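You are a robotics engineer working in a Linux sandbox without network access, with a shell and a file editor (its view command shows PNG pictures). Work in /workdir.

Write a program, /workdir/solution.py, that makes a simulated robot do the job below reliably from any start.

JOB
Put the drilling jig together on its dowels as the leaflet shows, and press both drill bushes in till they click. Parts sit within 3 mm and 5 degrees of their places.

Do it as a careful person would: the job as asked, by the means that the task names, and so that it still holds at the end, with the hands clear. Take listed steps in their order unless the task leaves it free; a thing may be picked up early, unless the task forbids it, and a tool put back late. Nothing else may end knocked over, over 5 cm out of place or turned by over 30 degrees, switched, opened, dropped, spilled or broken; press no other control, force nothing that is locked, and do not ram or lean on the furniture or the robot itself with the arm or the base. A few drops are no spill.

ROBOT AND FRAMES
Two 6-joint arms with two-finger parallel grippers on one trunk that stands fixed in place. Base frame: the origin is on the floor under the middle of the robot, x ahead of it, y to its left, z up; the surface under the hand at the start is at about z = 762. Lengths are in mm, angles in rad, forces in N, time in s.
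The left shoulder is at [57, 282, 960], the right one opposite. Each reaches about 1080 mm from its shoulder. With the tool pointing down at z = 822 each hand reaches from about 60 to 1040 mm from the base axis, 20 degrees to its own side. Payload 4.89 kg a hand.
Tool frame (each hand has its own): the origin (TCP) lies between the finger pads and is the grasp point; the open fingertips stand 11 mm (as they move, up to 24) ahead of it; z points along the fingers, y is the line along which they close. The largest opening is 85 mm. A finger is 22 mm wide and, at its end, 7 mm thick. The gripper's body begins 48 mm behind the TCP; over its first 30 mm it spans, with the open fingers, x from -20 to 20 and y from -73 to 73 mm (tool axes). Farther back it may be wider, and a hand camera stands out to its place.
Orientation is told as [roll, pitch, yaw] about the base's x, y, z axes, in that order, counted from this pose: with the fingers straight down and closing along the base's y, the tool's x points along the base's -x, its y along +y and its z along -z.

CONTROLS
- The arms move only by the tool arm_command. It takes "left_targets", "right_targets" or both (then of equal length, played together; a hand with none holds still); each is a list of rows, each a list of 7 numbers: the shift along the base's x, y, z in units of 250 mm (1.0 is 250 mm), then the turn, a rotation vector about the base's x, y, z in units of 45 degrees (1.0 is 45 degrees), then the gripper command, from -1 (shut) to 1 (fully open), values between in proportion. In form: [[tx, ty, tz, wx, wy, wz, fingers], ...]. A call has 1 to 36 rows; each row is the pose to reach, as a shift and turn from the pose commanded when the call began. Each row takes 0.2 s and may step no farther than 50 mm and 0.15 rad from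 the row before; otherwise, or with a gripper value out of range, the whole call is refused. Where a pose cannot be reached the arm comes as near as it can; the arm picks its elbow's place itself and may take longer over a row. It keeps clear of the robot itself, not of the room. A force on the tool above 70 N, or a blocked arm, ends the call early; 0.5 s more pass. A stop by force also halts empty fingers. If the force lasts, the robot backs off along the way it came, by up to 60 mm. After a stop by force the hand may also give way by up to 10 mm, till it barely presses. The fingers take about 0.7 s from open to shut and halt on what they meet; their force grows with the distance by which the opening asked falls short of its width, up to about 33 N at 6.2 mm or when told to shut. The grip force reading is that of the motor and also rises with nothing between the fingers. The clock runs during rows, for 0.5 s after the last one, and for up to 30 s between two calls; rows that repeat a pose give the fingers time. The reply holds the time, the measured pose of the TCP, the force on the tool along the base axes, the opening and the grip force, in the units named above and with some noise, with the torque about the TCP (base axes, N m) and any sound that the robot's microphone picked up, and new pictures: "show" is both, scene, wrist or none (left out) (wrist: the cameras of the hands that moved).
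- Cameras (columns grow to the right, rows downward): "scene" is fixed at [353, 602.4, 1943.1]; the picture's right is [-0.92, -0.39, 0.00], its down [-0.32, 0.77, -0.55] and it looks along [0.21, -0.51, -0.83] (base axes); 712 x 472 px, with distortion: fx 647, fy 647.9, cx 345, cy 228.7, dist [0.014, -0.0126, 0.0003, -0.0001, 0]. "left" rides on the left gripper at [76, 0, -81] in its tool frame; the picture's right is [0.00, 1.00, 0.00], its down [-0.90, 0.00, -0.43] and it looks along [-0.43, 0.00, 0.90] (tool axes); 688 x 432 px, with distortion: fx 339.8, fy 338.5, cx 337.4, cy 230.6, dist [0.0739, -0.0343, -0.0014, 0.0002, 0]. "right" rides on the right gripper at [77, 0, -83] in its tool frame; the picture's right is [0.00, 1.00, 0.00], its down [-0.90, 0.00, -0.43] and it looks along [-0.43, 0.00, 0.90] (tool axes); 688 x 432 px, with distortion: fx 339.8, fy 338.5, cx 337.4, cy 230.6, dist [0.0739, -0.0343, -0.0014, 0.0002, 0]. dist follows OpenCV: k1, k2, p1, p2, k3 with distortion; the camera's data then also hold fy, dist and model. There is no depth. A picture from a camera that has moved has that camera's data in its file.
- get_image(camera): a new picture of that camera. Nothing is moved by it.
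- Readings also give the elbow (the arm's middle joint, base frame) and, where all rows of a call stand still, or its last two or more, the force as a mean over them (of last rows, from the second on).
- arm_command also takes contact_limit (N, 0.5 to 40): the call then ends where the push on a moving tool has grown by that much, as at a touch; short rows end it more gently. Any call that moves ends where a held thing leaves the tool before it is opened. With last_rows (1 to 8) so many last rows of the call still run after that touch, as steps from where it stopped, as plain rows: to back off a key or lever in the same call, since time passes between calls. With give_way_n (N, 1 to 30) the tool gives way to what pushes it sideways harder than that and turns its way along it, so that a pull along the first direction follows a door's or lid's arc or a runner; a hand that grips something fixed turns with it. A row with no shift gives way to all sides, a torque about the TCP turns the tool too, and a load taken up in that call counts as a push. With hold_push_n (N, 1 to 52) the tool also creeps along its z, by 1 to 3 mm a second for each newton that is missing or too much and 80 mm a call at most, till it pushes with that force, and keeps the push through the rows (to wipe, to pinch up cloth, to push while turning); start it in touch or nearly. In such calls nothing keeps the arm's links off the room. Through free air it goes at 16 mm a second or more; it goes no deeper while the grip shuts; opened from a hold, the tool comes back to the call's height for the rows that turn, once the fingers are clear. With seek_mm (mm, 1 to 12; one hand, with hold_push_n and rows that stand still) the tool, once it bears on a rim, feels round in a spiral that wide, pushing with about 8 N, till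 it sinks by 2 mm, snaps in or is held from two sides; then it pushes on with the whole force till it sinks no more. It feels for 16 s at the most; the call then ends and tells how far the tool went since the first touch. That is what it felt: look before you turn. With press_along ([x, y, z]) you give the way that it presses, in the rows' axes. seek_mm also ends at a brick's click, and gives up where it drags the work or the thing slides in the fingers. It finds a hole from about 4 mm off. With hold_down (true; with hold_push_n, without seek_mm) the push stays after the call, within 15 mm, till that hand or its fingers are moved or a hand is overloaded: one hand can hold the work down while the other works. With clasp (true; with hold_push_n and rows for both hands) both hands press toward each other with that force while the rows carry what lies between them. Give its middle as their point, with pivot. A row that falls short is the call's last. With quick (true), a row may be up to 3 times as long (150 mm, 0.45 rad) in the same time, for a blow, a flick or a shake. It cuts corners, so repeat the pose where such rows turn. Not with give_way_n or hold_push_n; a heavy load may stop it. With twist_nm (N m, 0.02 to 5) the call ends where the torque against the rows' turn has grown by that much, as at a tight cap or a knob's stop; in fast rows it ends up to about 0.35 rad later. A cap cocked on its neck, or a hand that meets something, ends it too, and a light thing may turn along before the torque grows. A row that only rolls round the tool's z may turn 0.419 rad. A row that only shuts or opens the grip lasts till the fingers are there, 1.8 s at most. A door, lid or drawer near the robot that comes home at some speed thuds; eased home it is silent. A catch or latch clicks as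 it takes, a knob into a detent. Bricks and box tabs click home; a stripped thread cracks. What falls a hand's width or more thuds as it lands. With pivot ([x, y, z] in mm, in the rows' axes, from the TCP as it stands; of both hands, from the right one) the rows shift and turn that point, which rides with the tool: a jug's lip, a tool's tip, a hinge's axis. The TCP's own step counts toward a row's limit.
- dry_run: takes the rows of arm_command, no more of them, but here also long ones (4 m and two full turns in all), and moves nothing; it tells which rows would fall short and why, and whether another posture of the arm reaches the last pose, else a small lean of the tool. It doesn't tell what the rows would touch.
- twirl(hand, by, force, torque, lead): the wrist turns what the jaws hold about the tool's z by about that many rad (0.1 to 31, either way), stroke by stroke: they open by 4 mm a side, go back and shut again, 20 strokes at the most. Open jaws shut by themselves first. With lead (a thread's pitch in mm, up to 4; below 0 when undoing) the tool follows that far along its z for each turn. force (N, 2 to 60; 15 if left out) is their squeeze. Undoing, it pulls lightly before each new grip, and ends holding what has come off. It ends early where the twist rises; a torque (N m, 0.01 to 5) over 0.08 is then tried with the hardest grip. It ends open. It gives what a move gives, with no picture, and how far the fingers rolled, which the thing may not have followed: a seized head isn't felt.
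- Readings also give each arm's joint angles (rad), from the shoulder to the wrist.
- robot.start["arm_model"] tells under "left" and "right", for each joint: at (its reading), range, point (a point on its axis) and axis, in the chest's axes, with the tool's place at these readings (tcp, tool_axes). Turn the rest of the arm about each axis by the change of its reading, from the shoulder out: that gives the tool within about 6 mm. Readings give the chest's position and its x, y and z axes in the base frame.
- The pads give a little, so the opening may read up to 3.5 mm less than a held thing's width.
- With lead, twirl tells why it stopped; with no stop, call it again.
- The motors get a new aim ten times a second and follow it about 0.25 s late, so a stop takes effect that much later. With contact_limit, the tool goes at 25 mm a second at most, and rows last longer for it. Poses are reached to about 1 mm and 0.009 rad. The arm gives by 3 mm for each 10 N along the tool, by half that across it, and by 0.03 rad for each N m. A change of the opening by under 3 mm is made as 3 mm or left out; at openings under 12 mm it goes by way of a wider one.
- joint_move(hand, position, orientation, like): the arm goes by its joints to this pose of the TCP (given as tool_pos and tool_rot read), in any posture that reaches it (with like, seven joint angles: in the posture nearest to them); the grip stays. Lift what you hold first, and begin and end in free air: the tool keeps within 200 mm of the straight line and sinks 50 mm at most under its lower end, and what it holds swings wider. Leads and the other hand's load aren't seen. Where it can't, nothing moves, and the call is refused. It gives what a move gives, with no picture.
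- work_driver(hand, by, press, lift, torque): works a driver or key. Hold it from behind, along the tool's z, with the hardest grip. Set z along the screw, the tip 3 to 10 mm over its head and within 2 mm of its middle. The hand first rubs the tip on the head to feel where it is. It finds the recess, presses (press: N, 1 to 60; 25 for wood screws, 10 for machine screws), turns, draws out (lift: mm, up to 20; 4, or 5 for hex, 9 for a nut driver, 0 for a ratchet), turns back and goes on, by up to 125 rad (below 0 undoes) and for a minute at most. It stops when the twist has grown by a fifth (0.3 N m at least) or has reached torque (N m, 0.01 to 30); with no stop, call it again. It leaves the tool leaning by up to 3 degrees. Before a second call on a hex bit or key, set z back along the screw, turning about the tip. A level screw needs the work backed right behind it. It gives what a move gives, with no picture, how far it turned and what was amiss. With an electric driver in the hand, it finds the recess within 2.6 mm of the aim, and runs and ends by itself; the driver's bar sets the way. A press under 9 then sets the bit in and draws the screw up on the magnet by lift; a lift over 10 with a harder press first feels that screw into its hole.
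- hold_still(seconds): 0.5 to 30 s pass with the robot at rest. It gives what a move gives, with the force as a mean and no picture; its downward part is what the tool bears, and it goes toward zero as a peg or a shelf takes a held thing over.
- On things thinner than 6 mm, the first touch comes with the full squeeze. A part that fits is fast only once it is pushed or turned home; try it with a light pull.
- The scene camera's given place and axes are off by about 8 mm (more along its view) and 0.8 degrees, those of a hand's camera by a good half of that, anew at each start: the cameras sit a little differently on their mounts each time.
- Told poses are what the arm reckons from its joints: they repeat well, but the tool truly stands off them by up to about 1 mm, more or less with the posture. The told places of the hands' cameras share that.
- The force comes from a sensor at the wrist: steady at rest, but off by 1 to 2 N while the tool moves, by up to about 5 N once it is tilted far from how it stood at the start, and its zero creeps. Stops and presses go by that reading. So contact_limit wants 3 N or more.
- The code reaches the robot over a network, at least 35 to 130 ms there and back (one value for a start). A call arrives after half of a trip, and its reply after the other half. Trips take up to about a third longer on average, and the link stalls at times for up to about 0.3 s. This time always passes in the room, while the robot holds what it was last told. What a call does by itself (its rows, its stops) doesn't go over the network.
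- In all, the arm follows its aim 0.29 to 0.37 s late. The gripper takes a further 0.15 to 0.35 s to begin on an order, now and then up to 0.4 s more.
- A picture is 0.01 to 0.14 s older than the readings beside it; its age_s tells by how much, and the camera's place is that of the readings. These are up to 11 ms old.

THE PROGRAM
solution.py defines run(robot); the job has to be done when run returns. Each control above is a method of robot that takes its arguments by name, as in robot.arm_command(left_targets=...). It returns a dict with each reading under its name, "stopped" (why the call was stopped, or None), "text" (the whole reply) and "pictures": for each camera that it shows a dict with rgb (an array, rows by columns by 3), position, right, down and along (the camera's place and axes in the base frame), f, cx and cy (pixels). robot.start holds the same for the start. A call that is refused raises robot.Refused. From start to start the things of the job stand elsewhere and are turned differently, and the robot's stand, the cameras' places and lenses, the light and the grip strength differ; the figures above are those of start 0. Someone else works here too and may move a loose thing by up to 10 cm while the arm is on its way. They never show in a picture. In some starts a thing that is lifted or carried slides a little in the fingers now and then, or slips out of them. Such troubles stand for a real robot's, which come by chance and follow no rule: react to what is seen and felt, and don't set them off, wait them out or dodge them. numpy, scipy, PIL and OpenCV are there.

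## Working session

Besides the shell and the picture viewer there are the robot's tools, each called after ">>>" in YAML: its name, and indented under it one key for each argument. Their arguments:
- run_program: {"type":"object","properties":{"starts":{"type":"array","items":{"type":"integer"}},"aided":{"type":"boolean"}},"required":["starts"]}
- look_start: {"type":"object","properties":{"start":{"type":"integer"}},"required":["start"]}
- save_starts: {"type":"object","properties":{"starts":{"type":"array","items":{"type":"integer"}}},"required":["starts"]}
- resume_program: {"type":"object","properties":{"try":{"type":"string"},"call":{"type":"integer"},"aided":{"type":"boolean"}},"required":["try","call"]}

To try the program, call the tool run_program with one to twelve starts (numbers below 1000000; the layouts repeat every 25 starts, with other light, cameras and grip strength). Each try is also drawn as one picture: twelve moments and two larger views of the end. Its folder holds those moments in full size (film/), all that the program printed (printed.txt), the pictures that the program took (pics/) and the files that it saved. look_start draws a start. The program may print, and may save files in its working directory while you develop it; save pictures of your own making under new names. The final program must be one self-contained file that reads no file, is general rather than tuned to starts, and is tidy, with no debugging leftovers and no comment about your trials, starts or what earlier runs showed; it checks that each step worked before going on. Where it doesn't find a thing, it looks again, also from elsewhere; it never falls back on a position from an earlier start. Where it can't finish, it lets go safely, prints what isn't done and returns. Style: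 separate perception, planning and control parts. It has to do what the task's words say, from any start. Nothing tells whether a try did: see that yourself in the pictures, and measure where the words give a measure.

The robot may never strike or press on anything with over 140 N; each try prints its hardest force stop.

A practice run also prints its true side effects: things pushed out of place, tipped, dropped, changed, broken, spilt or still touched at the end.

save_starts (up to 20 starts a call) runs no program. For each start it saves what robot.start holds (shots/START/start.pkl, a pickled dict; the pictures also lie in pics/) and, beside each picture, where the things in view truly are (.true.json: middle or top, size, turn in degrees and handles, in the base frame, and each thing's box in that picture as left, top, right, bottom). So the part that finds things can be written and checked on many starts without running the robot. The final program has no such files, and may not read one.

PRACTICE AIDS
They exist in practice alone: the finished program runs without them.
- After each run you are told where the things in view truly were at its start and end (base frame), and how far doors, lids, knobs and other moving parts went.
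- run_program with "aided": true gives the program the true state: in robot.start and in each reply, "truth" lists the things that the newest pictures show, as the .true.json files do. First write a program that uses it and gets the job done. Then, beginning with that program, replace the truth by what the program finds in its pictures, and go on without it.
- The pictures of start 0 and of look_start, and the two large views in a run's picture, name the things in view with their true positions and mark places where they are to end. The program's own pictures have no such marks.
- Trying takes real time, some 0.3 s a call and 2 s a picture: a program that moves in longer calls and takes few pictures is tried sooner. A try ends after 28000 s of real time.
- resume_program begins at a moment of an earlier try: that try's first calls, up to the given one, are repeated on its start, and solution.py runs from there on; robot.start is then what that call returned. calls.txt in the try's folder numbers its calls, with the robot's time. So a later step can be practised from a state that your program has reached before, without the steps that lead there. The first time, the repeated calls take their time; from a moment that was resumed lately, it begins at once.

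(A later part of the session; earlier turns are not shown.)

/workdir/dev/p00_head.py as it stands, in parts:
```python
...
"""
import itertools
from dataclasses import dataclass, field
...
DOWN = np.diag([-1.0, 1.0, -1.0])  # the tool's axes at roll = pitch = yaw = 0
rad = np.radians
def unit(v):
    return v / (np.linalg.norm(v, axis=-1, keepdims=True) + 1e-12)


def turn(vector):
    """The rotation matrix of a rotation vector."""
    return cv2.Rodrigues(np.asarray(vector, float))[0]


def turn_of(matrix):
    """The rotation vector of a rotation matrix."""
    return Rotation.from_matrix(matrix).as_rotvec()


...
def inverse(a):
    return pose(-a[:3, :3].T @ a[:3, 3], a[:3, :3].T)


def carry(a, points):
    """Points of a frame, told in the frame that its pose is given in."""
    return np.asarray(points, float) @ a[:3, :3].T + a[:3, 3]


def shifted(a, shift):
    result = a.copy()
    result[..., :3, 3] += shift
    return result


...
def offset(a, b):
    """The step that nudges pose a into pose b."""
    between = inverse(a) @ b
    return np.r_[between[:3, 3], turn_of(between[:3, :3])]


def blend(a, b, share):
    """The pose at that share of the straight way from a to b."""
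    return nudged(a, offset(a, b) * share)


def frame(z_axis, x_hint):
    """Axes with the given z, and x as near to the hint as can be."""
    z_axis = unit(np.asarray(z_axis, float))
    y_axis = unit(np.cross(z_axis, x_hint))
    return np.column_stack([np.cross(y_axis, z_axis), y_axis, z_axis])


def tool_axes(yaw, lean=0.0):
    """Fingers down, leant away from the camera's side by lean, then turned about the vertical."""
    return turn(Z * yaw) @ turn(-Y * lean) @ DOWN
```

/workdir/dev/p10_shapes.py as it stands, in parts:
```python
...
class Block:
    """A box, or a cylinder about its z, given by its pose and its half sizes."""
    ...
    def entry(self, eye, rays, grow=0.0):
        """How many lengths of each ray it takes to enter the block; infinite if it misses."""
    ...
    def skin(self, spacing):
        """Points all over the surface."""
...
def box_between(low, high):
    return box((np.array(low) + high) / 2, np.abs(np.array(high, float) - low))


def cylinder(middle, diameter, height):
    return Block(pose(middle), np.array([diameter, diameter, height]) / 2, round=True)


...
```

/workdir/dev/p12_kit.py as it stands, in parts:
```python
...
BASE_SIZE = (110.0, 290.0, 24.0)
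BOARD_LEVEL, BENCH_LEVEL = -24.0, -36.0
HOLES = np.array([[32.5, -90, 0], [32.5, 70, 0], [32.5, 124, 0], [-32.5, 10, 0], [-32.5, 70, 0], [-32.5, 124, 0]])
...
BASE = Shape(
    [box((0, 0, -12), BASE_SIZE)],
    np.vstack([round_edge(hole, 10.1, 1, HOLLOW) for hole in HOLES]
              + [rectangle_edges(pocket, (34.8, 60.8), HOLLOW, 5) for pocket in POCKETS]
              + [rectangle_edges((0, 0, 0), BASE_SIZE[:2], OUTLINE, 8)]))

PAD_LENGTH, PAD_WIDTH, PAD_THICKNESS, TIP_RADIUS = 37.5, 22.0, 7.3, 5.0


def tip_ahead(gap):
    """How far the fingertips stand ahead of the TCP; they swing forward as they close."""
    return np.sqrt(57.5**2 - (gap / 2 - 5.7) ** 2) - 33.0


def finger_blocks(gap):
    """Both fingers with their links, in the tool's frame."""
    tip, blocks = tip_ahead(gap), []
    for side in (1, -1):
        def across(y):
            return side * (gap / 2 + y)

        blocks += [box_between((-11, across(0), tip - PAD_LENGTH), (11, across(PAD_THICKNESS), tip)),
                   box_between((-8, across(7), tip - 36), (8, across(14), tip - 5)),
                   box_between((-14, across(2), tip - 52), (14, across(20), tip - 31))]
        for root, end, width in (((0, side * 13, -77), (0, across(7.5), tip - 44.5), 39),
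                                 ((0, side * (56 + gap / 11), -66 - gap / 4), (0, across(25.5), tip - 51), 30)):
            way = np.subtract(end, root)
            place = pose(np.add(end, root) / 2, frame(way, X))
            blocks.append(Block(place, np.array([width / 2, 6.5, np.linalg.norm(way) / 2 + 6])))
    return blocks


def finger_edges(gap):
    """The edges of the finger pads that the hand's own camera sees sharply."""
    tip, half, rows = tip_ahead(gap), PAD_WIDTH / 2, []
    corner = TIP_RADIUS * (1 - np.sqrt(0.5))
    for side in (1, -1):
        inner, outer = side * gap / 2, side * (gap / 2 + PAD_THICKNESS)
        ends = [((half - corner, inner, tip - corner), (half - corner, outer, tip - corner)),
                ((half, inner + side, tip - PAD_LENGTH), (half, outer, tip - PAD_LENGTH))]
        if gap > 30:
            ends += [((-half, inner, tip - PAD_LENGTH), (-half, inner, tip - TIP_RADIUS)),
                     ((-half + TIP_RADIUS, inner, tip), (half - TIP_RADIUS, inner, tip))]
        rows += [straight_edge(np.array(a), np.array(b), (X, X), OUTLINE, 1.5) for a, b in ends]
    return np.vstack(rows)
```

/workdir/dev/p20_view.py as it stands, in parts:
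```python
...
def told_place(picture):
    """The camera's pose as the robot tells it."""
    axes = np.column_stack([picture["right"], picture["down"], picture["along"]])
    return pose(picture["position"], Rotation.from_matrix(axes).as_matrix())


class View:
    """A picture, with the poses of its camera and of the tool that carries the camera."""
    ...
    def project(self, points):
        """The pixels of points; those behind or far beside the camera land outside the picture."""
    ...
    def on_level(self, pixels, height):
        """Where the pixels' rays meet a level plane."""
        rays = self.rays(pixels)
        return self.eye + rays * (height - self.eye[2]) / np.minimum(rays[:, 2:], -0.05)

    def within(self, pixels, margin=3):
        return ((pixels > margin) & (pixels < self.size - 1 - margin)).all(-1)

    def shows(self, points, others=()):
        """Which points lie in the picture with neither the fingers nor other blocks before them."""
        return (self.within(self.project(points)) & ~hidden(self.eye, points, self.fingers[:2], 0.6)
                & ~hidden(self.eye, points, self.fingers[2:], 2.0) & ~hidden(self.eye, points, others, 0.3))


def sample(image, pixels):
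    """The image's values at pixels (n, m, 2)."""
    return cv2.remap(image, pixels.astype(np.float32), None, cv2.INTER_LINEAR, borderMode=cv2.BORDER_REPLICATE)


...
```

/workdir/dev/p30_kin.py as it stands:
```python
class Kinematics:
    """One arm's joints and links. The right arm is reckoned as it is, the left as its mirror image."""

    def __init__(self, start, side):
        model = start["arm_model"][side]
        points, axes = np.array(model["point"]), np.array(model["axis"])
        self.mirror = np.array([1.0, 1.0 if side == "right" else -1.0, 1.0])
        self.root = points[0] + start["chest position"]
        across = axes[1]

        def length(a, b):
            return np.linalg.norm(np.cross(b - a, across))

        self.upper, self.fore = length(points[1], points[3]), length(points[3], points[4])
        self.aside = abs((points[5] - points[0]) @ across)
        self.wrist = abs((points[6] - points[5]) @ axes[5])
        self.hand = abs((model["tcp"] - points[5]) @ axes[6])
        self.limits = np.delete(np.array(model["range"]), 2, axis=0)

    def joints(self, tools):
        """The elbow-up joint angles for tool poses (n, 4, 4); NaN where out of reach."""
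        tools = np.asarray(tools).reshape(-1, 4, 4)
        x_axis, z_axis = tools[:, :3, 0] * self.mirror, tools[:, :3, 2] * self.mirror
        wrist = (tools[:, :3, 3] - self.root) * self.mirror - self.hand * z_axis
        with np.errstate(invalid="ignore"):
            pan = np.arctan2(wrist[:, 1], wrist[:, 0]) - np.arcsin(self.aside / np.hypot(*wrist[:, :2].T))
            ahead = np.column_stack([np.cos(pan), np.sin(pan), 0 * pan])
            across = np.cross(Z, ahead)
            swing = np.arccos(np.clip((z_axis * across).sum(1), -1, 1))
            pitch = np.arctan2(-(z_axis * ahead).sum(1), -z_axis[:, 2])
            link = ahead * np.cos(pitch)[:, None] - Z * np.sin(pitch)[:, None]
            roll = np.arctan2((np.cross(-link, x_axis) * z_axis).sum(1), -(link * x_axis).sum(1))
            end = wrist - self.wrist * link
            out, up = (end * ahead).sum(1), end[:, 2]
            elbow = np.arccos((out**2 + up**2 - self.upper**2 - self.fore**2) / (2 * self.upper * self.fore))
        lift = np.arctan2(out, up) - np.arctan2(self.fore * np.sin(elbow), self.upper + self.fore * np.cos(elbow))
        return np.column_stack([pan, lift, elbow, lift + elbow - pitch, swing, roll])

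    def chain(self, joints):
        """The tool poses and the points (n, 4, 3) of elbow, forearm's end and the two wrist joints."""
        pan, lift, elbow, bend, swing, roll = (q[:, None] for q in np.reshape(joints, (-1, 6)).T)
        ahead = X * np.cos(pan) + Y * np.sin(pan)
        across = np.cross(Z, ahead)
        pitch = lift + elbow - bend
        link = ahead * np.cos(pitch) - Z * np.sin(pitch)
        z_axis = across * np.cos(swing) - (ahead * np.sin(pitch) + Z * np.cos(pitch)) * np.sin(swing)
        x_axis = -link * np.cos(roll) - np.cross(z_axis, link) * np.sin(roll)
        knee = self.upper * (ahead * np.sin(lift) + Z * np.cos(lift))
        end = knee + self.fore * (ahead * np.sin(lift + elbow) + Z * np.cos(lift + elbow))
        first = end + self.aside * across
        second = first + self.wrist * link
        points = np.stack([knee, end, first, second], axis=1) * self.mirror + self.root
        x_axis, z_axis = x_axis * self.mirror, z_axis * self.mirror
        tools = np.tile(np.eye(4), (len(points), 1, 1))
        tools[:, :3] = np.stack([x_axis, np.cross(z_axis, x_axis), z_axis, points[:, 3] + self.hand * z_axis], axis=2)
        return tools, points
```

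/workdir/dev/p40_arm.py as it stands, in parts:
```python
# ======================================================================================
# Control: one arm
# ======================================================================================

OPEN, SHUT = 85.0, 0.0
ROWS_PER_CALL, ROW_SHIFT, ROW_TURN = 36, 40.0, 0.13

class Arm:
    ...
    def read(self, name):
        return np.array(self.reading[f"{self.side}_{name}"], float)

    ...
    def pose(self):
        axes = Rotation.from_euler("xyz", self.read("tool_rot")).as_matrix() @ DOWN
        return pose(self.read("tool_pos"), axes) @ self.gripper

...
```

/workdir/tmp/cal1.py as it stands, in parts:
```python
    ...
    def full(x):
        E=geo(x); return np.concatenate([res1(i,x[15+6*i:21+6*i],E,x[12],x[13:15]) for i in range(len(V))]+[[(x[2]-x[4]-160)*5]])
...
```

```bash
cd /workdir; cat > tmp/m4.py <<'E'
exec(open('/workdir/tmp/lib.py').read())
def sv(s):
    st=pickle.load(open(f'/workdir/shots/{s}/start.pkl','rb')); p=st['pictures']['scene']
    return View(p,told_place(p)),st
v,_=sv(0); print(v.on_level(np.array([[543,106],[278,32],[450,400]],float),762)-(715,-70,798))
v,_=sv(20); k=712/640; print(v.on_level(np.array([[62,52],[568,119],[568,412]],float)*k,762)-(715,-120,798))
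print(_['arm_model']['right']['range'])
E
python tmp/m4.py
python - <<'E'
import re
p='/workdir/dev/p12_kit.py'; s=open(p).read()
old=s[s.index('def finger_blocks(gap):'):s.index('def finger_edges(gap):')]
new='''def finger_blocks(gap):
    """Both fingers in the tool's frame: the two pads, the two plates behind them, then the links."""
    tip, fingers = tip_ahead(gap), []
    for side in (1, -1):
        def across(y):
            return side * (gap / 2 + y)

        blocks = [box_between((-11, across(0), tip - PAD_LENGTH), (11, across(PAD_THICKNESS), tip)),
                  box_between((-8, across(7), tip - 36), (8, across(14), tip - 5)),
                  box_between((-14, across(2), tip - 52), (14, across(20), tip - 31))]
        for root, end, width in (((0, side * 13, -77), (0, across(7.5), tip - 44.5), 39),
                                 ((0, side * (56 + gap / 11), -66 - gap / 4), (0, across(25.5), tip - 51), 30)):
            way = np.subtract(end, root)
            place = pose(np.add(end, root) / 2, frame(way, X))
            blocks.append(Block(place, np.array([width / 2, 6.5, np.linalg.norm(way) / 2 + 6])))
        fingers.append(blocks)
    return [block for pair in zip(*fingers) for block in pair]


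'''
s=s.replace(old,new)
s=s.replace('''PAD_LENGTH, PAD_WIDTH, PAD_THICKNESS, TIP_RADIUS = 37.5, 22.0, 7.3, 5.0
''','''RACK_SLOTS = np.array([[x, y, 6.0] for y in (196, 238, 280) for x in (-55, 0)])

# What the board carries: itself, the base, the dowel rack, the bush rack and the corner brackets.
ON_BOARD = [box_between((-115, -310, BENCH_LEVEL), (185, 310, BOARD_LEVEL)), *BASE.blocks,
            box_between((-70, 181, BOARD_LEVEL), (15, 295, -4)),
            box_between((-88, -295, BOARD_LEVEL), (-52, -195, -10)),
            *(box_between((x * inner, y * near, BOARD_LEVEL), (x * 69, y * 159, -14))
              for x in (1, -1) for y in (1, -1) for inner, near in ((55, 117), (27, 145)))]
# What stands round it: the leaflet, the switch box, the stand of drill bits and the wall.
ROUND_BOARD = [Block(pose((277, 0, 97), turn(Y * rad(15))), np.array([40, 212, 150])),
               box_between((205, 225, BENCH_LEVEL), (320, 410, 85)),
               box_between((105, 385, BENCH_LEVEL), (165, 535, 95)),
               box_between((375, -700, BENCH_LEVEL), (450, 700, 900))]

OPEN, SHUT = 85.0, 0.0
PAD_LENGTH, PAD_WIDTH, PAD_THICKNESS, TIP_RADIUS = 37.5, 22.0, 7.3, 5.0
# The palm, the gripper's body with the wrist, the box on its back and the camera, in the tool's frame.
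HAND_BODY = [box_between((-20, -38, -90), (20, 38, -48)), cylinder((0, 0, -160), 80, 160),
             box_between((-58, -20, -132), (-38, 20, -84)),
             Block(pose((82, 0, -94), turn(-Y * rad(25.5))), np.full(3, 14.0))]
''')
open(p,'w').write(s)

p='/workdir/dev/p30_kin.py'; s=open(p).read()
s=s.replace('''class Kinematics:''','''# ======================================================================================
# Planning: the arms' reach, the room to move in, and ways through it
# ======================================================================================


class Kinematics:''')
s=s.replace('''        self.limits = np.delete(np.array(model["range"]), 2, axis=0)
''','''        self.origin = np.eye(4)  # the work frame's pose, as this arm reckons it

    @property
    def shoulder(self):
        return carry(inverse(self.origin), self.root)
''')
s=s.replace("tools = np.asarray(tools).reshape(-1, 4, 4)","tools = self.origin @ np.reshape(tools, (-1, 4, 4))")
s=s.replace('''        return tools, points
''','''        back = inverse(self.origin)
        return back @ tools, carry(back, points)

    @staticmethod
    def slack(joints):
        """How far the joints are from a stop or a stretched or folded posture; below 0 where they can't go."""
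        pan, lift, elbow, bend, swing, roll = np.moveaxis(joints, -1, 0)
        pitch = lift + elbow - bend
        room = [elbow - 0.22, 2.55 - elbow, rad(168) - np.abs(roll), rad(62) - np.abs(swing - np.pi / 2),
                pitch + rad(95), rad(62) - pitch, lift + 0.6, rad(100) - np.abs(pan)]
        return np.nan_to_num(np.min(room, axis=0), nan=-1.0)
''')
open(p,'w').write(s)
E
cat > dev/p32_room.py <<'E'


class Terrain:
    """The heights of the things on the bench. Whatever is above them may rise freely."""

    LOW, CELLS, CELL = np.array([-640.0, -760.0]), np.array([880, 1216]), 1.25

    def __init__(self, blocks):
        heights = np.full(self.CELLS, BENCH_LEVEL, np.float32)
        for block in blocks:
            reach = np.abs(block.place[:2, :3]) @ block.half
            first, last = self.cells(block.place[:2, 3] - reach), self.cells(block.place[:2, 3] + reach) + 1
            xs, ys = (self.LOW[i] + np.arange(first[i], last[i]) * self.CELL for i in (0, 1))
            patch = heights[first[0]:last[0], first[1]:last[1]]
            if not block.round and np.abs(block.place[:3, :3].diagonal()).min() > 0.99995:
                np.maximum(patch, block.place[2, 3] + block.half[2], out=patch)
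            else:
                sky = np.stack(np.broadcast_arrays(xs[:, None], ys, 1000.0), -1)
                np.maximum(patch, 1000 - block.entry(sky, -Z), out=patch)
        self.maps = {0: heights}

    def cells(self, places):
        return np.clip((places - self.LOW) / self.CELL + 0.5, 0, self.CELLS - 1).astype(int)

    def height(self, points, margin=0.0):
        """The greatest height within the margin round each point."""
        count = int(round(margin / self.CELL))
        if count not in self.maps:
            form = cv2.MORPH_ELLIPSE if 1 < count < 10 else cv2.MORPH_RECT
            self.maps[count] = cv2.dilate(self.maps[0], cv2.getStructuringElement(form, (2 * count + 1,) * 2))
        cells = self.cells(points[..., :2])
        return self.maps[count][cells[..., 0], cells[..., 1]]

    def room(self, places, points, margin):
        """For each pose, how high the points that it carries stay above the things."""
        where = points @ places[:, :3, :3].transpose(0, 2, 1) + places[:, None, :3, 3]
        return (where[..., 2] - self.height(where, margin)).min(1)


@functools.cache
def hand_points(gap):
    """Points all over the fingers' ends, and all over the rest of the hand."""
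    fingers = finger_blocks(gap)
    ends = np.vstack([block.skin(4.5) for block in fingers[:2]] + [block.skin(8) for block in fingers[2:4]])
    ends = ends[ends[:, 2] > tip_ahead(gap) - 33]
    corner = (np.abs(ends[:, 0]) > 10) & (ends[:, 2] > tip_ahead(gap) - 1)
    ends[corner, 0] *= 9.5 / 11
    ends[corner, 2] -= 1.5
    rest = [block.skin(15) for block in fingers[4:]] + [block.skin(20) for block in HAND_BODY]
    return ends, np.vstack(rest)


def hand_fits(terrain, tools, gap, spare=0.0):
    """Where the hand keeps clear of the things, with that much to spare."""
    ends, rest = hand_points(round(gap))
    fits = terrain.room(tools, ends, 1.2 + spare) > 0.8 + spare / 3
    fits[fits] = terrain.room(tools[fits], rest, 6 + spare) > 3 + spare
    return fits


def arm_fits(terrain, kinematics, joints):
    """Where the joints are usable and the arm's links keep clear of the things."""
    fits = kinematics.slack(joints) > 0
    links = kinematics.chain(joints[fits])[1]
    points = np.concatenate([links[:, :-1] * share + links[:, 1:] * (1 - share) for share in (0, 0.33, 0.67)], axis=1)
    fits[fits] = (points[..., 2] - terrain.height(points, 60)).min(1, initial=np.inf) > 65
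    return fits


def straight_leg(a, b):
    step = offset(a, b)
    count = int(max(np.linalg.norm(step[:3]) / 12, np.linalg.norm(step[3:]) / 0.06)) + 2
    return np.array([blend(a, b, share) for share in np.linspace(0, 1, count)])


def plan_way(terrain, kinematics, start, end, gap, load=None):
    """Legs of tool poses from start to end that keep clear of the things; None if there are none.

    The hand draws back and up as far as needed, swings over by its joints and comes down again.
    load holds points of the carried thing, in the tool's frame.
    """
    def free(tools, spare):
        joints = kinematics.joints(tools)
        return (arm_fits(terrain, kinematics, joints).all() and np.abs(np.diff(joints, axis=0)).max() < 0.6
                and hand_fits(terrain, tools, gap, spare).all()
                and (load is None or terrain.room(tools, load, 2 + spare).min() > spare))

    def exits(tool):
        home = unit((kinematics.shoulder - tool[:3, 3]) * (1, 1, 0))
        ways = [Z * up + back * length for back in (-X, home) for length, up in
                ((0, 0), (0, 30), (0, 60), (25, 60), (50, 20), (60, 110), (110, 40), (130, 150), (220, 80), (220, 260))]
        legs = [straight_leg(tool, shifted(tool, way)) for way in np.unique(ways, axis=0)]
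        return [leg for leg in legs if free(leg[-1:].repeat(2, 0), 12) and free(leg[min(2, len(leg) - 1):].repeat(2, 0), 0)]

    def length(legs):
        return sum(np.linalg.norm(leg[-1, :3, 3] - leg[0, :3, 3]) for leg in legs)

    def swing(a, b):
        first, last = kinematics.joints([a, b])
        count = int(max(np.abs(last - first).max() / 0.08, np.linalg.norm(a[:3, 3] - b[:3, 3]) / 15)) + 2
        return kinematics.chain(np.linspace(first, last, count))[0]

    if kinematics.slack(kinematics.joints([start, end])).min() > 0:
        direct = swing(start, end)
        if free(direct, 12):
            return [direct]
    for out, back in sorted(itertools.product(exits(start), exits(end)), key=length)[:60]:
        over = swing(out[-1], back[-1])
        if free(over, 12):
            return [leg for leg in (out, over, back[::-1]) if leg is over or length([leg]) > 1]
    return None


def plan_view(terrain, kinematics, mount, target, distance, yaw=0.0, lean=0.0):
    """A tool pose, near to the wished yaw and lean, from which the camera looks at the target; None if there's none."""
    outward = unit((target - kinematics.shoulder) * (1, 1, 0))
    sight = carry(mount, unit(np.array([0, -0.1, 1])) * distance)
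    changes = sorted(itertools.product(range(0, 50, 8), (0, 15, -15, 35, -35, 60, -60)), key=lambda c: c[0] + abs(c[1]) / 2)
    axes = [turn(np.cross(outward, Z) * rad(tilt)) @ tool_axes(yaw + rad(twist), lean) for tilt, twist in changes]
    tools = np.array([pose(target - a @ sight, a) for a in axes])
    joints = kinematics.joints(tools)
    fits = arm_fits(terrain, kinematics, joints) & hand_fits(terrain, tools, OPEN, 20) & (kinematics.slack(joints) > 0.1)
    return tools[fits.argmax()] if fits.any() else None
E
cat > dev/p24_board.py <<'E'


def find_board(views):
    """The rough pose of the jig's frame, from the green of the board under it; None if too little shows."""
    level, cell = BENCH_HEIGHT - BENCH_LEVEL + BOARD_LEVEL, 8
    points = np.stack(np.broadcast_arrays(np.arange(200, 1300, cell)[:, None], np.arange(-700, 700, cell), level), -1)
    green = np.zeros(points.shape[:2], bool)
    for view in views:
        pixels = view.project(points)
        r, g, b = np.moveaxis(sample(cv2.blur(view.rgb, (3, 3)), pixels), -1, 0)
        green |= view.within(pixels) & (g > 1.03 * r) & (g > 1.04 * b) & (g > 25)
    green = cv2.morphologyEx(green.astype(np.uint8), cv2.MORPH_OPEN, np.ones((3, 3), np.uint8))
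    _, labels = cv2.connectedComponents(cv2.dilate(green, np.ones((9, 9), np.uint8)))
    areas = np.bincount(labels[green > 0], minlength=1) * cell**2
    if areas.max() < 25000:
        return None
    spots = points[(labels == areas.argmax()) & (green > 0), :2].astype(np.float32)
    middle, (width, length), angle = cv2.minAreaRect(spots)
    axes = turn(Z * rad((angle + 90 * (width > length) + 90) % 180 - 90))
    return pose(np.r_[middle, BENCH_HEIGHT - BENCH_LEVEL] - axes @ (ON_BOARD[0].place[:3, 3] * X), axes)
E
sed -i 's/^import itertools/import functools\nimport itertools/' dev/p00_head.py
sed -i 's/^BOARD_LEVEL, BENCH_LEVEL = -24.0, -36.0/BOARD_LEVEL, BENCH_LEVEL = -24.0, -36.0\nBENCH_HEIGHT = 762.0  # above the floor/' dev/p12_kit.py
sed -i 's/^OPEN, SHUT = 85.0, 0.0\n//' dev/p40_arm.py
cat >> tmp/lib.py <<'E'
import json
def start_of(s): return pickle.load(open(f'/workdir/shots/{s%25}/start.pkl','rb'))
def truth_of(s):
    seen={}
    for c in ('scene','left','right'):
        for x in json.load(open(f'/workdir/shots/{s%25}/pics/000_{c}.true.json'))['things']: seen[(x['name'],tuple(x['centre']))]=x
    dw=np.array([x['centre'] for x in seen.values() if 'dowel' in x['name']])
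    return np.array([dw[:,0].max(),dw[:,1].max()-280,798]),list(seen.values())
E
cat > tmp/t2.py <<'E'
exec(open('/workdir/tmp/lib.py').read())
for s in range(25):
    st=start_of(s); o,_=truth_of(s)
    b=find_board([View(p,told_place(p)) for p in st['pictures'].values()])
    print(s,None if b is None else ((b[:3,3]-o).round(),np.degrees(turn_of(b[:3,:3]))[2].round(1)))
t=time.time(); T=Terrain(ON_BOARD+ROUND_BOARD); print(time.time()-t,[len(x) for x in hand_points(40)])
E
python tmp/t2.py
```

```text
[[-372.514 -579.835  -36.   ]
 [ 360.505 -572.733  -36.   ]
 [-386.843  227.218  -36.   ]]
[[ 310.347  833.469  -36.   ]
 [ 335.992 -548.823  -36.   ]
 [-388.566 -570.109  -36.   ]]
[[-2.96706, 2.96706], [-1.65806, 1.95477], [0.0, 0.0], [0.03491, 2.86234], [-1.15192, 4.76475], [-2.96706, 2.96706], [-3.05433, 3.05433]]
0 (array([ 2., -6.,  0.]), np.float64(0.0))
1 (array([2., 2., 0.]), np.float64(0.0))
2 (array([2., 6., 0.]), np.float64(0.0))
3 (array([10., 16.,  0.]), np.float64(0.0))
4 (array([10., -2.,  0.]), np.float64(0.0))
5 (array([0., 2., 0.]), np.float64(0.0))
6 (array([  6., -10.,   0.]), np.float64(0.0))
7 (array([-4.,  0.,  0.]), np.float64(0.0))
8 (array([6., 0., 0.]), np.float64(0.0))
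9 (array([-4., -4.,  0.]), np.float64(0.0))
10 (array([-14.,  12.,   0.]), np.float64(0.0))
11 (array([-2.,  8.,  0.]), np.float64(0.0))
12 (array([ -4., -14.,   0.]), np.float64(0.0))
13 (array([4., 2., 0.]), np.float64(0.0))
14 (array([-12., -14.,   0.]), np.float64(0.0))
15 (array([ 46., -10.,   0.]), np.float64(0.0))
16 (array([  2., -14.,   0.]), np.float64(0.0))
17 (array([126.,  32.,   0.]), np.float64(0.0))
18 (array([2., 4., 0.]), np.float64(0.0))
19 (array([-6., -8.,  0.]), np.float64(0.0))
20 (array([-14.,  -4.,   0.]), np.float64(0.0))
21 (array([-2., -2.,  0.]), np.float64(0.0))
22 (array([-7., -2.,  0.]), np.float64(1.1))
23 (array([-1.,  1.,  0.]), np.float64(-1.5))
24 (array([16., -4.,  0.]), np.float64(0.0))
0.008257150650024414 [280, 434]
```

```bash
cd /workdir; cat > tmp/t3.py <<'E'
exec(open('/workdir/tmp/lib.py').read())
for s in range(25):
    st=start_of(s); o,_=truth_of(s); out=[]
    for n,p in st['pictures'].items():
        v=View(p,told_place(p))
        def col(xs,ys,z):
            P=np.stack(np.broadcast_arrays(xs[:,None],ys,z),-1)+o; u=v.project(P); ok=v.within(u)
            if ok.sum()<20: return np.ones(3)
            return np.median(sample(v.rgb,u)[ok],0)
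        m=col(np.r_[-105:-65:5,70:180:5.],np.arange(-300,300,10.),-24); b=col(np.arange(-350,-150,10.),np.arange(-300,300,10.),-36)
        out.append(f"{n[0]} mat {m[1]:3.0f} {m[1]/m[0]:.2f} {m[1]/m[2]:.2f} bench {b[1]:3.0f} {b[1]/b[0]:.2f} {b[1]/b[2]:.2f}")
    print(s,' | '.join(out))
E
python tmp/t3.py
```

```text
0 s mat  83 1.03 1.36 bench  88 0.72 1.50 | r mat  94 1.02 1.37 bench 110 0.74 1.58 | l mat  87 1.05 1.33 bench 106 0.74 1.62
1 s mat  86 1.15 1.37 bench 103 0.78 1.63 | r mat  76 1.16 1.35 bench 102 0.80 1.50 | l mat  81 1.21 1.27 bench 102 0.80 1.52
2 s mat  82 1.06 1.39 bench 108 0.75 1.63 | r mat  83 1.08 1.40 bench 116 0.77 1.56 | l mat  92 1.12 1.26 bench 118 0.77 1.59
3 s mat  81 1.11 1.30 bench 120 0.81 1.40 | r mat  65 0.94 1.41 bench 106 0.75 1.56 | l mat  79 1.05 1.31 bench 108 0.73 1.65
4 s mat  79 1.06 1.38 bench 100 0.74 1.57 | r mat  87 1.06 1.40 bench 110 0.76 1.56 | l mat  74 1.11 1.31 bench  94 0.74 1.61
5 s mat  84 1.07 1.49 bench 121 0.77 1.56 | r mat  79 0.99 1.81 bench 123 0.77 1.65 | l mat  95 1.08 1.41 bench 125 0.74 1.71
6 s mat  72 1.05 1.44 bench  90 0.70 1.80 | r mat  85 1.09 1.39 bench 109 0.76 1.54 | l mat  75 1.05 1.35 bench 105 0.73 1.68
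7 s mat  88 1.04 1.40 bench  87 0.96 1.27 | r mat  71 1.03 1.46 bench 105 0.78 1.51 | l mat  69 1.02 1.38 bench  94 0.73 1.61
8 s mat  86 0.95 1.42 bench 127 0.75 1.59 | r mat  97 1.00 1.44 bench 137 0.76 1.55 | l mat 105 1.05 1.24 bench 134 0.76 1.55
9 s mat  67 1.04 1.46 bench 110 0.81 1.42 | r mat  60 1.05 1.45 bench  89 0.79 1.48 | l mat  83 1.07 1.41 bench 110 0.75 1.67
10 s mat  55 1.11 1.45 bench  31 0.94 1.27 | r mat  51 0.90 1.70 bench 101 0.76 1.69 | l mat  66 1.17 1.39 bench  87 0.75 1.74
11 s mat  83 1.03 1.35 bench 134 0.83 1.34 | r mat  97 1.09 1.33 bench 117 0.77 1.46 | l mat 104 1.19 1.24 bench 124 0.81 1.48
12 s mat  68 1.00 1.39 bench 104 0.77 1.53 | r mat  64 1.04 1.43 bench  95 0.72 1.55 | l mat  68 1.02 1.42 bench 103 0.73 1.65
13 s mat  79 1.12 1.27 bench  90 0.76 1.51 | r mat  77 1.14 1.30 bench 101 0.78 1.48 | l mat  77 1.09 1.16 bench 109 0.75 1.58
14 s mat  86 1.07 1.45 bench 114 0.79 1.50 | r mat  80 1.13 1.43 bench 122 0.81 1.49 | l mat  78 1.15 1.35 bench 119 0.80 1.58
15 s mat  83 1.07 1.42 bench 103 0.71 1.79 | r mat  83 0.99 1.45 bench 110 0.71 1.59 | l mat  65 1.17 1.32 bench  92 0.81 1.59
16 s mat  91 1.06 1.45 bench 106 0.72 1.74 | r mat  97 1.07 1.42 bench 109 0.75 1.59 | l mat  90 1.06 1.41 bench 118 0.71 1.75
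17 s mat  80 1.06 1.36 bench 104 0.73 1.57 | r mat  89 1.25 1.23 bench 118 0.87 1.36 | l mat  71 1.14 1.34 bench  97 0.78 1.53
18 s mat  83 1.03 1.52 bench 121 0.75 1.53 | r mat  61 0.98 1.54 bench  94 0.74 1.71 | l mat  79 1.12 1.38 bench 103 0.75 1.65
19 s mat  72 1.18 1.37 bench  89 0.78 1.68 | r mat  69 1.04 1.49 bench  98 0.76 1.55 | l mat  65 1.09 1.42 bench  92 0.73 1.77
20 s mat  76 1.06 1.42 bench  85 0.74 1.60 | r mat  83 1.06 1.45 bench  85 0.71 1.68 | l mat  78 0.98 1.44 bench 103 0.72 1.69
21 s mat  68 1.02 1.47 bench  84 0.74 1.60 | r mat  63 0.95 1.48 bench  90 0.72 1.57 | l mat  80 1.05 1.27 bench 105 0.71 1.65
22 s mat  76 1.04 1.49 bench  88 0.89 1.36 | r mat  76 1.05 1.47 bench  95 0.75 1.56 | l mat  70 1.14 1.32 bench 103 0.76 1.66
23 s mat  70 1.01 1.52 bench  92 0.70 1.76 | r mat  73 0.98 1.49 bench 119 0.77 1.51 | l mat  77 1.01 1.82 bench 111 0.71 1.72
24 s mat  90 1.08 1.32 bench 112 0.77 1.49 | r mat  81 1.05 1.35 bench 104 0.76 1.48 | l mat  70 1.16 1.29 bench  92 0.77 1.60
```

```bash
cd /workdir; sed -i 's/(g > 1.03 \* r) & (g > 1.04 \* b) & (g > 25)/(g > 0.97 * r) \& (g > 1.15 * b) \& (g * g > 1.3 * r * b) \& (g > 25)/' dev/p24_board.py; python tmp/t2.py | tr '\n' ' ' | sed 's/array//g; s/np.float64//g'
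```

```text
0 (([ 2., -6.,  0.]), (0.0)) 1 (([2., 2., 0.]), (0.0)) 2 (([ 2., 10.,  0.]), (0.0)) 3 (([10., 16.,  0.]), (0.0)) 4 (([14., -6.,  0.]), (0.0)) 5 (([0., 6., 0.]), (0.0)) 6 (([ 10., -14.,   0.]), (0.0)) 7 (([0., 4., 0.]), (0.0)) 8 (([ 5., -0.,  0.]), (1.2)) 9 (([-2., -4.,  0.]), (0.8)) 10 (([-2.,  0.,  0.]), (0.0)) 11 (([1., 3., 0.]), (1.1)) 12 (([  0., -10.,   0.]), (0.0)) 13 (([4., 2., 0.]), (0.0)) 14 (([ -8., -14.,   0.]), (0.0)) 15 (([  6., -10.,   0.]), (0.0)) 16 (([  2., -14.,   0.]), (0.0)) 17 (([-2.,  0.,  0.]), (0.0)) 18 (([-2.,  4.,  0.]), (0.0)) 19 (([-6., -8.,  0.]), (0.0)) 20 (([-10.,   0.,   0.]), (0.0)) 21 (([ 2., -2.,  0.]), (0.0)) 22 (([-7., -2.,  0.]), (1.1)) 23 (([0., 2., 0.]), (0.0)) 24 (([20., -4.,  0.]), (0.0)) 0.01128697395324707 [280, 434] 
```

```bash
cd /workdir; cat > tmp/m4.py <<'E'
exec(open('/workdir/tmp/lib.py').read())
def sv(s):
    st=pickle.load(open(f'/workdir/shots/{s}/start.pkl','rb')); p=st['pictures']['scene']
    return View(p,told_place(p)),st
v,_=sv(0); print(v.on_level(np.array([[533,152],[608,175]],float),0)-(715,-70,798))
v,_=sv(6); k=712/640; print(v.on_level(np.array([[1795-1280,230],[1870-1280,240]],float)*k,0)-(715,-70,798))
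E
python tmp/m4.py
cat > dev/p40_arm.py <<'E'


# ======================================================================================
# Control: one arm
# ======================================================================================

ROWS_PER_CALL, ROW_SHIFT, ROW_TURN = 36, 44.0, 0.135


def rows_along(leg):
    """Poses along a leg, evenly spaced and each within one row's step of the one before."""
    shifts = np.linalg.norm(np.diff(leg[:, :3, 3], axis=0), axis=1)
    turns = np.linalg.norm(turn_of(leg[1:, :3, :3] @ leg[:-1, :3, :3].transpose(0, 2, 1)), axis=1)
    along = np.r_[0, np.cumsum(np.maximum(shifts / ROW_SHIFT, turns / ROW_TURN) + 1e-9)]
    marks = np.interp(np.linspace(0, along[-1], int(along[-1]) + 2)[1:-1], along, np.arange(len(leg)))
    return [blend(leg[int(mark)], leg[int(mark) + 1], mark % 1) for mark in marks] + [leg[-1]]


class Arm:
    """Moves one hand. Its poses are those of the true gripper, in the work frame."""

    def __init__(self, robot, side):
        self.robot, self.side = robot, side
        self.kinematics = Kinematics(robot.start, side)
        self.reading = robot.start
        self.opening = OPEN
        self.gripper = np.eye(4)
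        self.told_mount = inverse(self.pose) @ told_place(robot.start["pictures"][side])
        self.mount = self.told_mount

    def read(self, name):
        return np.array(self.reading[f"{self.side}_{name}"], float)

    def from_told(self, tool):
        return inverse(self.kinematics.origin) @ tool @ self.gripper

    @property
    def pose(self):
        axes = Rotation.from_euler("xyz", self.read("tool_rot")).as_matrix() @ DOWN
        return self.from_told(pose(self.read("tool_pos"), axes))

    @property
    def gap(self):
        return float(self.read("finger_gap"))

    @property
    def force(self):
        return self.read("contact_force") @ self.kinematics.origin[:3, :3]

    def set_calibration(self, mount, gripper, base):
        """Takes the true places of camera and gripper, and moves the work frame onto the base."""
        self.gripper, self.mount = gripper, inverse(gripper) @ mount
        self.kinematics.origin = self.kinematics.origin @ pose(base[:3, 3], turn(Z * turn_of(base[:3, :3])[2]))

    def command(self, steps, **options):
        """Plays steps (shift and turn from where the call begins); returns why it stopped, or None."""
        axes, fingers = self.kinematics.origin[:3, :3], np.clip(2 * self.opening / OPEN - 1, -1, 1)
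        rows = [np.r_[axes @ step[:3] / 250, axes @ step[3:] / (np.pi / 4), fingers].tolist() for step in steps]
        if "press_along" in options:
            options["press_along"] = (axes @ options["press_along"]).tolist()
        self.reading = self.robot.arm_command(**{f"{self.side}_targets": rows}, **options)
        return self.reading["stopped"]

    def play(self, legs, **options):
        """Moves along legs of poses that begin where the hand is; returns why it stopped, or None."""
        rows = [self.pose]
        for leg in legs:
            rows += rows_along(leg) + [leg[-1]]
        rows = np.array(rows) @ inverse(self.gripper)
        for first in range(0, len(rows) - 1, ROWS_PER_CALL):
            begin = rows[first]
            stopped = self.command([np.r_[row[:3, 3] - begin[:3, 3], turn_of(row[:3, :3] @ begin[:3, :3].T)]
                                    for row in rows[first + 1:first + 1 + ROWS_PER_CALL]], **options)
            if stopped:
                return stopped
        return None

    def follow(self, *targets, **options):
        """Moves through the poses on straight ways; returns why it stopped, or None."""
        return self.play([straight_leg(a, b) for a, b in zip((self.pose, *targets), targets)], **options)

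    def shift(self, way, pace=ROW_SHIFT, **options):
        """Moves the commanded pose along a straight way, pace mm a row; returns why it stopped, or None."""
        count = min(int(np.linalg.norm(way) / pace) + 1, ROWS_PER_CALL)
        return self.command([np.r_[np.array(way) * (k + 1) / count, 0, 0, 0] for k in range(count)], **options)

    def stand(self, rows, **options):
        return self.command([np.zeros(6)] * rows, **options)

    def set_opening(self, opening):
        self.opening = opening
        self.stand(2)

    def picture(self):
        return self.robot.get_image(camera=self.side)["pictures"][self.side], self.gap

    def view_of(self, picture, gap):
        return View(picture, self.mount, self.from_told(told_place(picture) @ inverse(self.told_mount)), gap)

    def look(self):
        return self.view_of(*self.picture())
E
python - <<'E'
p='/workdir/dev/p30_kin.py'; s=open(p).read()
s=s.replace('''    def joints(self, tools):''','''    def parked(self, other=False):
        """The pose in which this hand, or the other one, waits out of the way."""
        place = self.root + np.array([390, -50, 110]) * self.mirror
        return inverse(self.origin) @ pose(place * (1, -1 if other else 1, 1), DOWN)

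    def joints(self, tools):''')
open(p,'w').write(s)
p='/workdir/dev/p32_room.py'; s=open(p).read()
s=s.replace('''    """Where the joints are usable and the arm's links keep clear of the things."""
    fits = kinematics.slack(joints) > 0
    links = kinematics.chain(joints[fits])[1]
    points = np.concatenate([links[:, :-1] * share + links[:, 1:] * (1 - share) for share in (0, 0.33, 0.67)], axis=1)
    fits[fits] = (points[..., 2] - terrain.height(points, 60)).min(1, initial=np.inf) > 65
''','''    """Where the joints are usable and the arm's links keep clear of the things and of the other arm."""
    fits = kinematics.slack(joints) > 0
    links = kinematics.chain(joints[fits])[1]
    points = np.concatenate([links[:, :-1] * share + links[:, 1:] * (1 - share) for share in (0, 0.33, 0.67)], axis=1)
    apart = np.linalg.norm((points - kinematics.parked(other=True)[:3, 3])[..., :2], axis=-1)
    fits[fits] = ((points[..., 2] - terrain.height(points, 60) > 65) & (apart > 260)).all(1)
''')
open(p,'w').write(s)
E
cat > dev/xlib.py <<'E'


import pickle,time
np.set_printoptions(precision=2,suppress=True,linewidth=170)
LOG=open('log.txt','w')
def log(*a): print(*a,file=LOG); LOG.flush()
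SAVED=[]
def keep(tag,view,**kw): SAVED.append(dict(tag=tag,rgb=(view.rgb*256).astype(np.uint16),focal=view.focal,centre=view.centre,lens=view.lens,tool=view.tool,place=view.place,gap=view.gap,**kw))
def dump(): pickle.dump(SAVED,open('views.pkl','wb'))
E
cat > dev/e5.py <<'E'
def run(robot):
  try:
    L,R=Arm(robot,'left'),Arm(robot,'right')
    rough=find_board([View(p,told_place(p)) for p in robot.start['pictures'].values()])
    for a in (L,R): a.kinematics.origin=rough
    terrain=Terrain(ON_BOARD+ROUND_BOARD+[box_between((-250,-420,-36),(200,400,40))])
    def go(a,T):
        t=time.process_time(); legs=plan_way(terrain,a.kinematics,a.pose,T,a.opening)
        r=a.play(legs); log('go',len(legs),round(time.process_time()-t,2),r,a.reading['time_s'],offset(T,a.pose)*[1,1,1,57,57,57])
    def visit(a,target,d,yaw=0,lean=0,gap=85):
        a.opening=gap
        go(a,plan_view(terrain,a.kinematics,a.mount,np.array(target,float),d,rad(yaw),rad(lean))); a.stand(1); return a.picture()
    go(R,R.kinematics.parked())
    for a,sg in ((L,1),(R,-1)):
        pics=[visit(a,(0,20,0),215),visit(a,(0,50,0),185,gap=42),visit(a,(0,40,0),220,sg*80),visit(a,(0,30,0),210,-sg*60,-20,60)]
        views=[a.view_of(*p) for p in pics]; bases=[find_base(v,0) for v in views]
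        log([b is not None for b in bases]); views,bases=zip(*[(v,b) for v,b in zip(views,bases) if b is not None])
        t=time.process_time(); a.set_calibration(*calibrate(views,bases,a.mount)); log('cal',time.process_time()-t,a.kinematics.origin[:3,3],a.gripper[:3,3])
        for p in pics: keep('cal',a.view_of(*p),side=a.side,origin=a.kinematics.origin)
        for tg,d,yaw in (((100,sg*60,-20),300,0),((95,sg*260,-20),300,-sg*15),((-90,sg*260,-20),300,sg*15),((-110,sg*60,-20),300,0)):
            keep('survey',a.view_of(*visit(a,tg,d,yaw)),side=a.side,origin=a.kinematics.origin)
        if a is L: go(a,a.kinematics.parked())
  finally: dump()
E
cat > tmp/fake.py <<'E'
# kinematic stand-in for the robot: checks row limits, blank pictures
class Refused(Exception): pass
class Fake:
    Refused=Refused
    def __init__(s,n):
        s.start=start_of(n); s.r=dict(s.start); s.t=0
        s.T={k:pose(s.start[k+'_tool_pos'],Rotation.from_euler('xyz',s.start[k+'_tool_rot']).as_matrix()@DOWN) for k in ('left','right')}
        s.M={k:inverse(s.T[k])@told_place(s.start['pictures'][k]) for k in s.T}
    def arm_command(s,left_targets=None,right_targets=None,**o):
        k='left' if left_targets else 'right'; rows=np.array(left_targets or right_targets); assert len(rows)<=36
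        last=T0=s.T[k]
        for r in rows:
            T=pose(T0[:3,3]+r[:3]*250,turn(r[3:6]*np.pi/4)@T0[:3,:3]); d=offset(last,T); last=T
            assert np.linalg.norm(d[:3])<50 and np.linalg.norm(d[3:])<.15,d
        s.T[k]=T; s.t+=.2*len(rows)+.5; s.r=dict(s.r)
        s.r.update({k+'_tool_pos':T[:3,3],k+'_tool_rot':Rotation.from_matrix(T[:3,:3]@DOWN).as_euler('xyz'),k+'_finger_gap':(r[6]+1)*42.5,'stopped':None,'time_s':s.t,'text':''}); return s.r
    def get_image(s,camera):
        p=dict(s.start['pictures'][camera]); C=s.T[camera]@s.M[camera]; p.update(position=C[:3,3],right=C[:3,0],down=C[:3,1],along=C[:3,2]); return {'pictures':{camera:p}}
E
cat > tmp/t4.py <<'E'
exec(open('/workdir/tmp/lib.py').read()); exec(open('/workdir/tmp/fake.py').read())
import os; os.chdir('/tmp'); exec(open('/workdir/dev/xlib.py').read()); exec(open('/workdir/dev/e5.py').read())
find_base=lambda v,l: np.eye(4)
calibrate=lambda v,b,m:(m,np.eye(4),np.eye(4))
for s in range(25):
    r=Fake(s); t=time.time(); run(r); print(s,round(r.t),round(time.time()-t,1),end=' | ')
E
python tmp/t4.py; tail -24 /tmp/log.txt
```

```text
[[ -400.544 -1129.957  -798.   ]
 [ -690.425 -1128.212  -798.   ]]
[[ -629.112 -1138.512  -798.   ]
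 [ -908.662 -1137.474  -798.   ]]
0 54 0.3 | 1 54 0.3 | 2 55 0.4 | 3 55 0.4 | 4 54 0.4 | 5 55 0.4 | 6 53 0.4 | 7 55 0.5 | 8 56 0.5 | 9 54 0.5 | 10 55 0.5 | 11 55 0.6 | 12 55 0.6 | 13 56 0.6 | 14 56 0.7 | 15 54 0.6 | 16 54 0.8 | 17 55 0.7 | 18 54 0.8 | 19 55 0.6 | 20 54 0.8 | 21 55 1.1 | 22 56 1.1 | 23 56 1.0 | 24 55 1.1 | go 1 0.0 None 52.700000000000024 [-0.  0.  0. -0.  0. -0.]
go 1 0.0 None 55.10000000000003 [-0.  0.  0. -0.  0. -0.]
go 1 0.02 None 1.7000000000000002 [ 0.  0.  0. -0. -0.  0.]
go 1 0.0 None 4.4 [-0.  0.  0.  0.  0.  0.]
go 1 0.0 None 6.000000000000001 [-0. -0.  0.  0.  0.  0.]
go 1 0.0 None 9.600000000000001 [0. 0. 0. 0. 0. 0.]
go 1 0.01 None 15.0 [ 0. -0.  0.  0.  0. -0.]
[True, True, True, True]
cal 0.00013446999999899845 [785. -24. 798.] [0. 0. 0.]
go 1 0.0 None 18.4 [ 0.  0.  0. -0. -0.  0.]
go 1 0.0 None 20.799999999999997 [-0. -0. -0.  0.  0.  0.]
go 1 0.0 None 23.199999999999996 [-0. -0. -0.  0.  0.  0.]
go 1 0.0 None 25.599999999999994 [ 0. -0. -0.  0.  0.  0.]
go 1 0.0 None 29.399999999999995 [ 0. -0.  0.  0.  0.  0.]
go 1 0.01 None 33.3 [ 0. -0. -0. -0. -0.  0.]
go 1 0.0 None 34.9 [-0.  0. -0. -0. -0.  0.]
go 1 0.0 None 38.5 [-0. -0.  0.  0.  0.  0.]
go 1 0.01 None 44.1 [-0. -0.  0. -0.  0.  0.]
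[True, True, True, True]
cal 0.00014585999999994215 [785. -24. 798.] [0. 0. 0.]
go 1 0.0 None 47.50000000000001 [-0.  0.  0.  0. -0. -0.]
go 1 0.0 None 49.90000000000001 [ 0.  0.  0. -0.  0. -0.]
go 1 0.0 None 52.30000000000002 [ 0. -0.  0. -0.  0. -0.]
go 1 0.0 None 54.700000000000024 [ 0.  0. -0. -0.  0. -0.]
```

```bash
cd /workdir; cat dev/p[0-8]*.py dev/xlib.py dev/e5.py > solution.py
```

```text
(no output)
```

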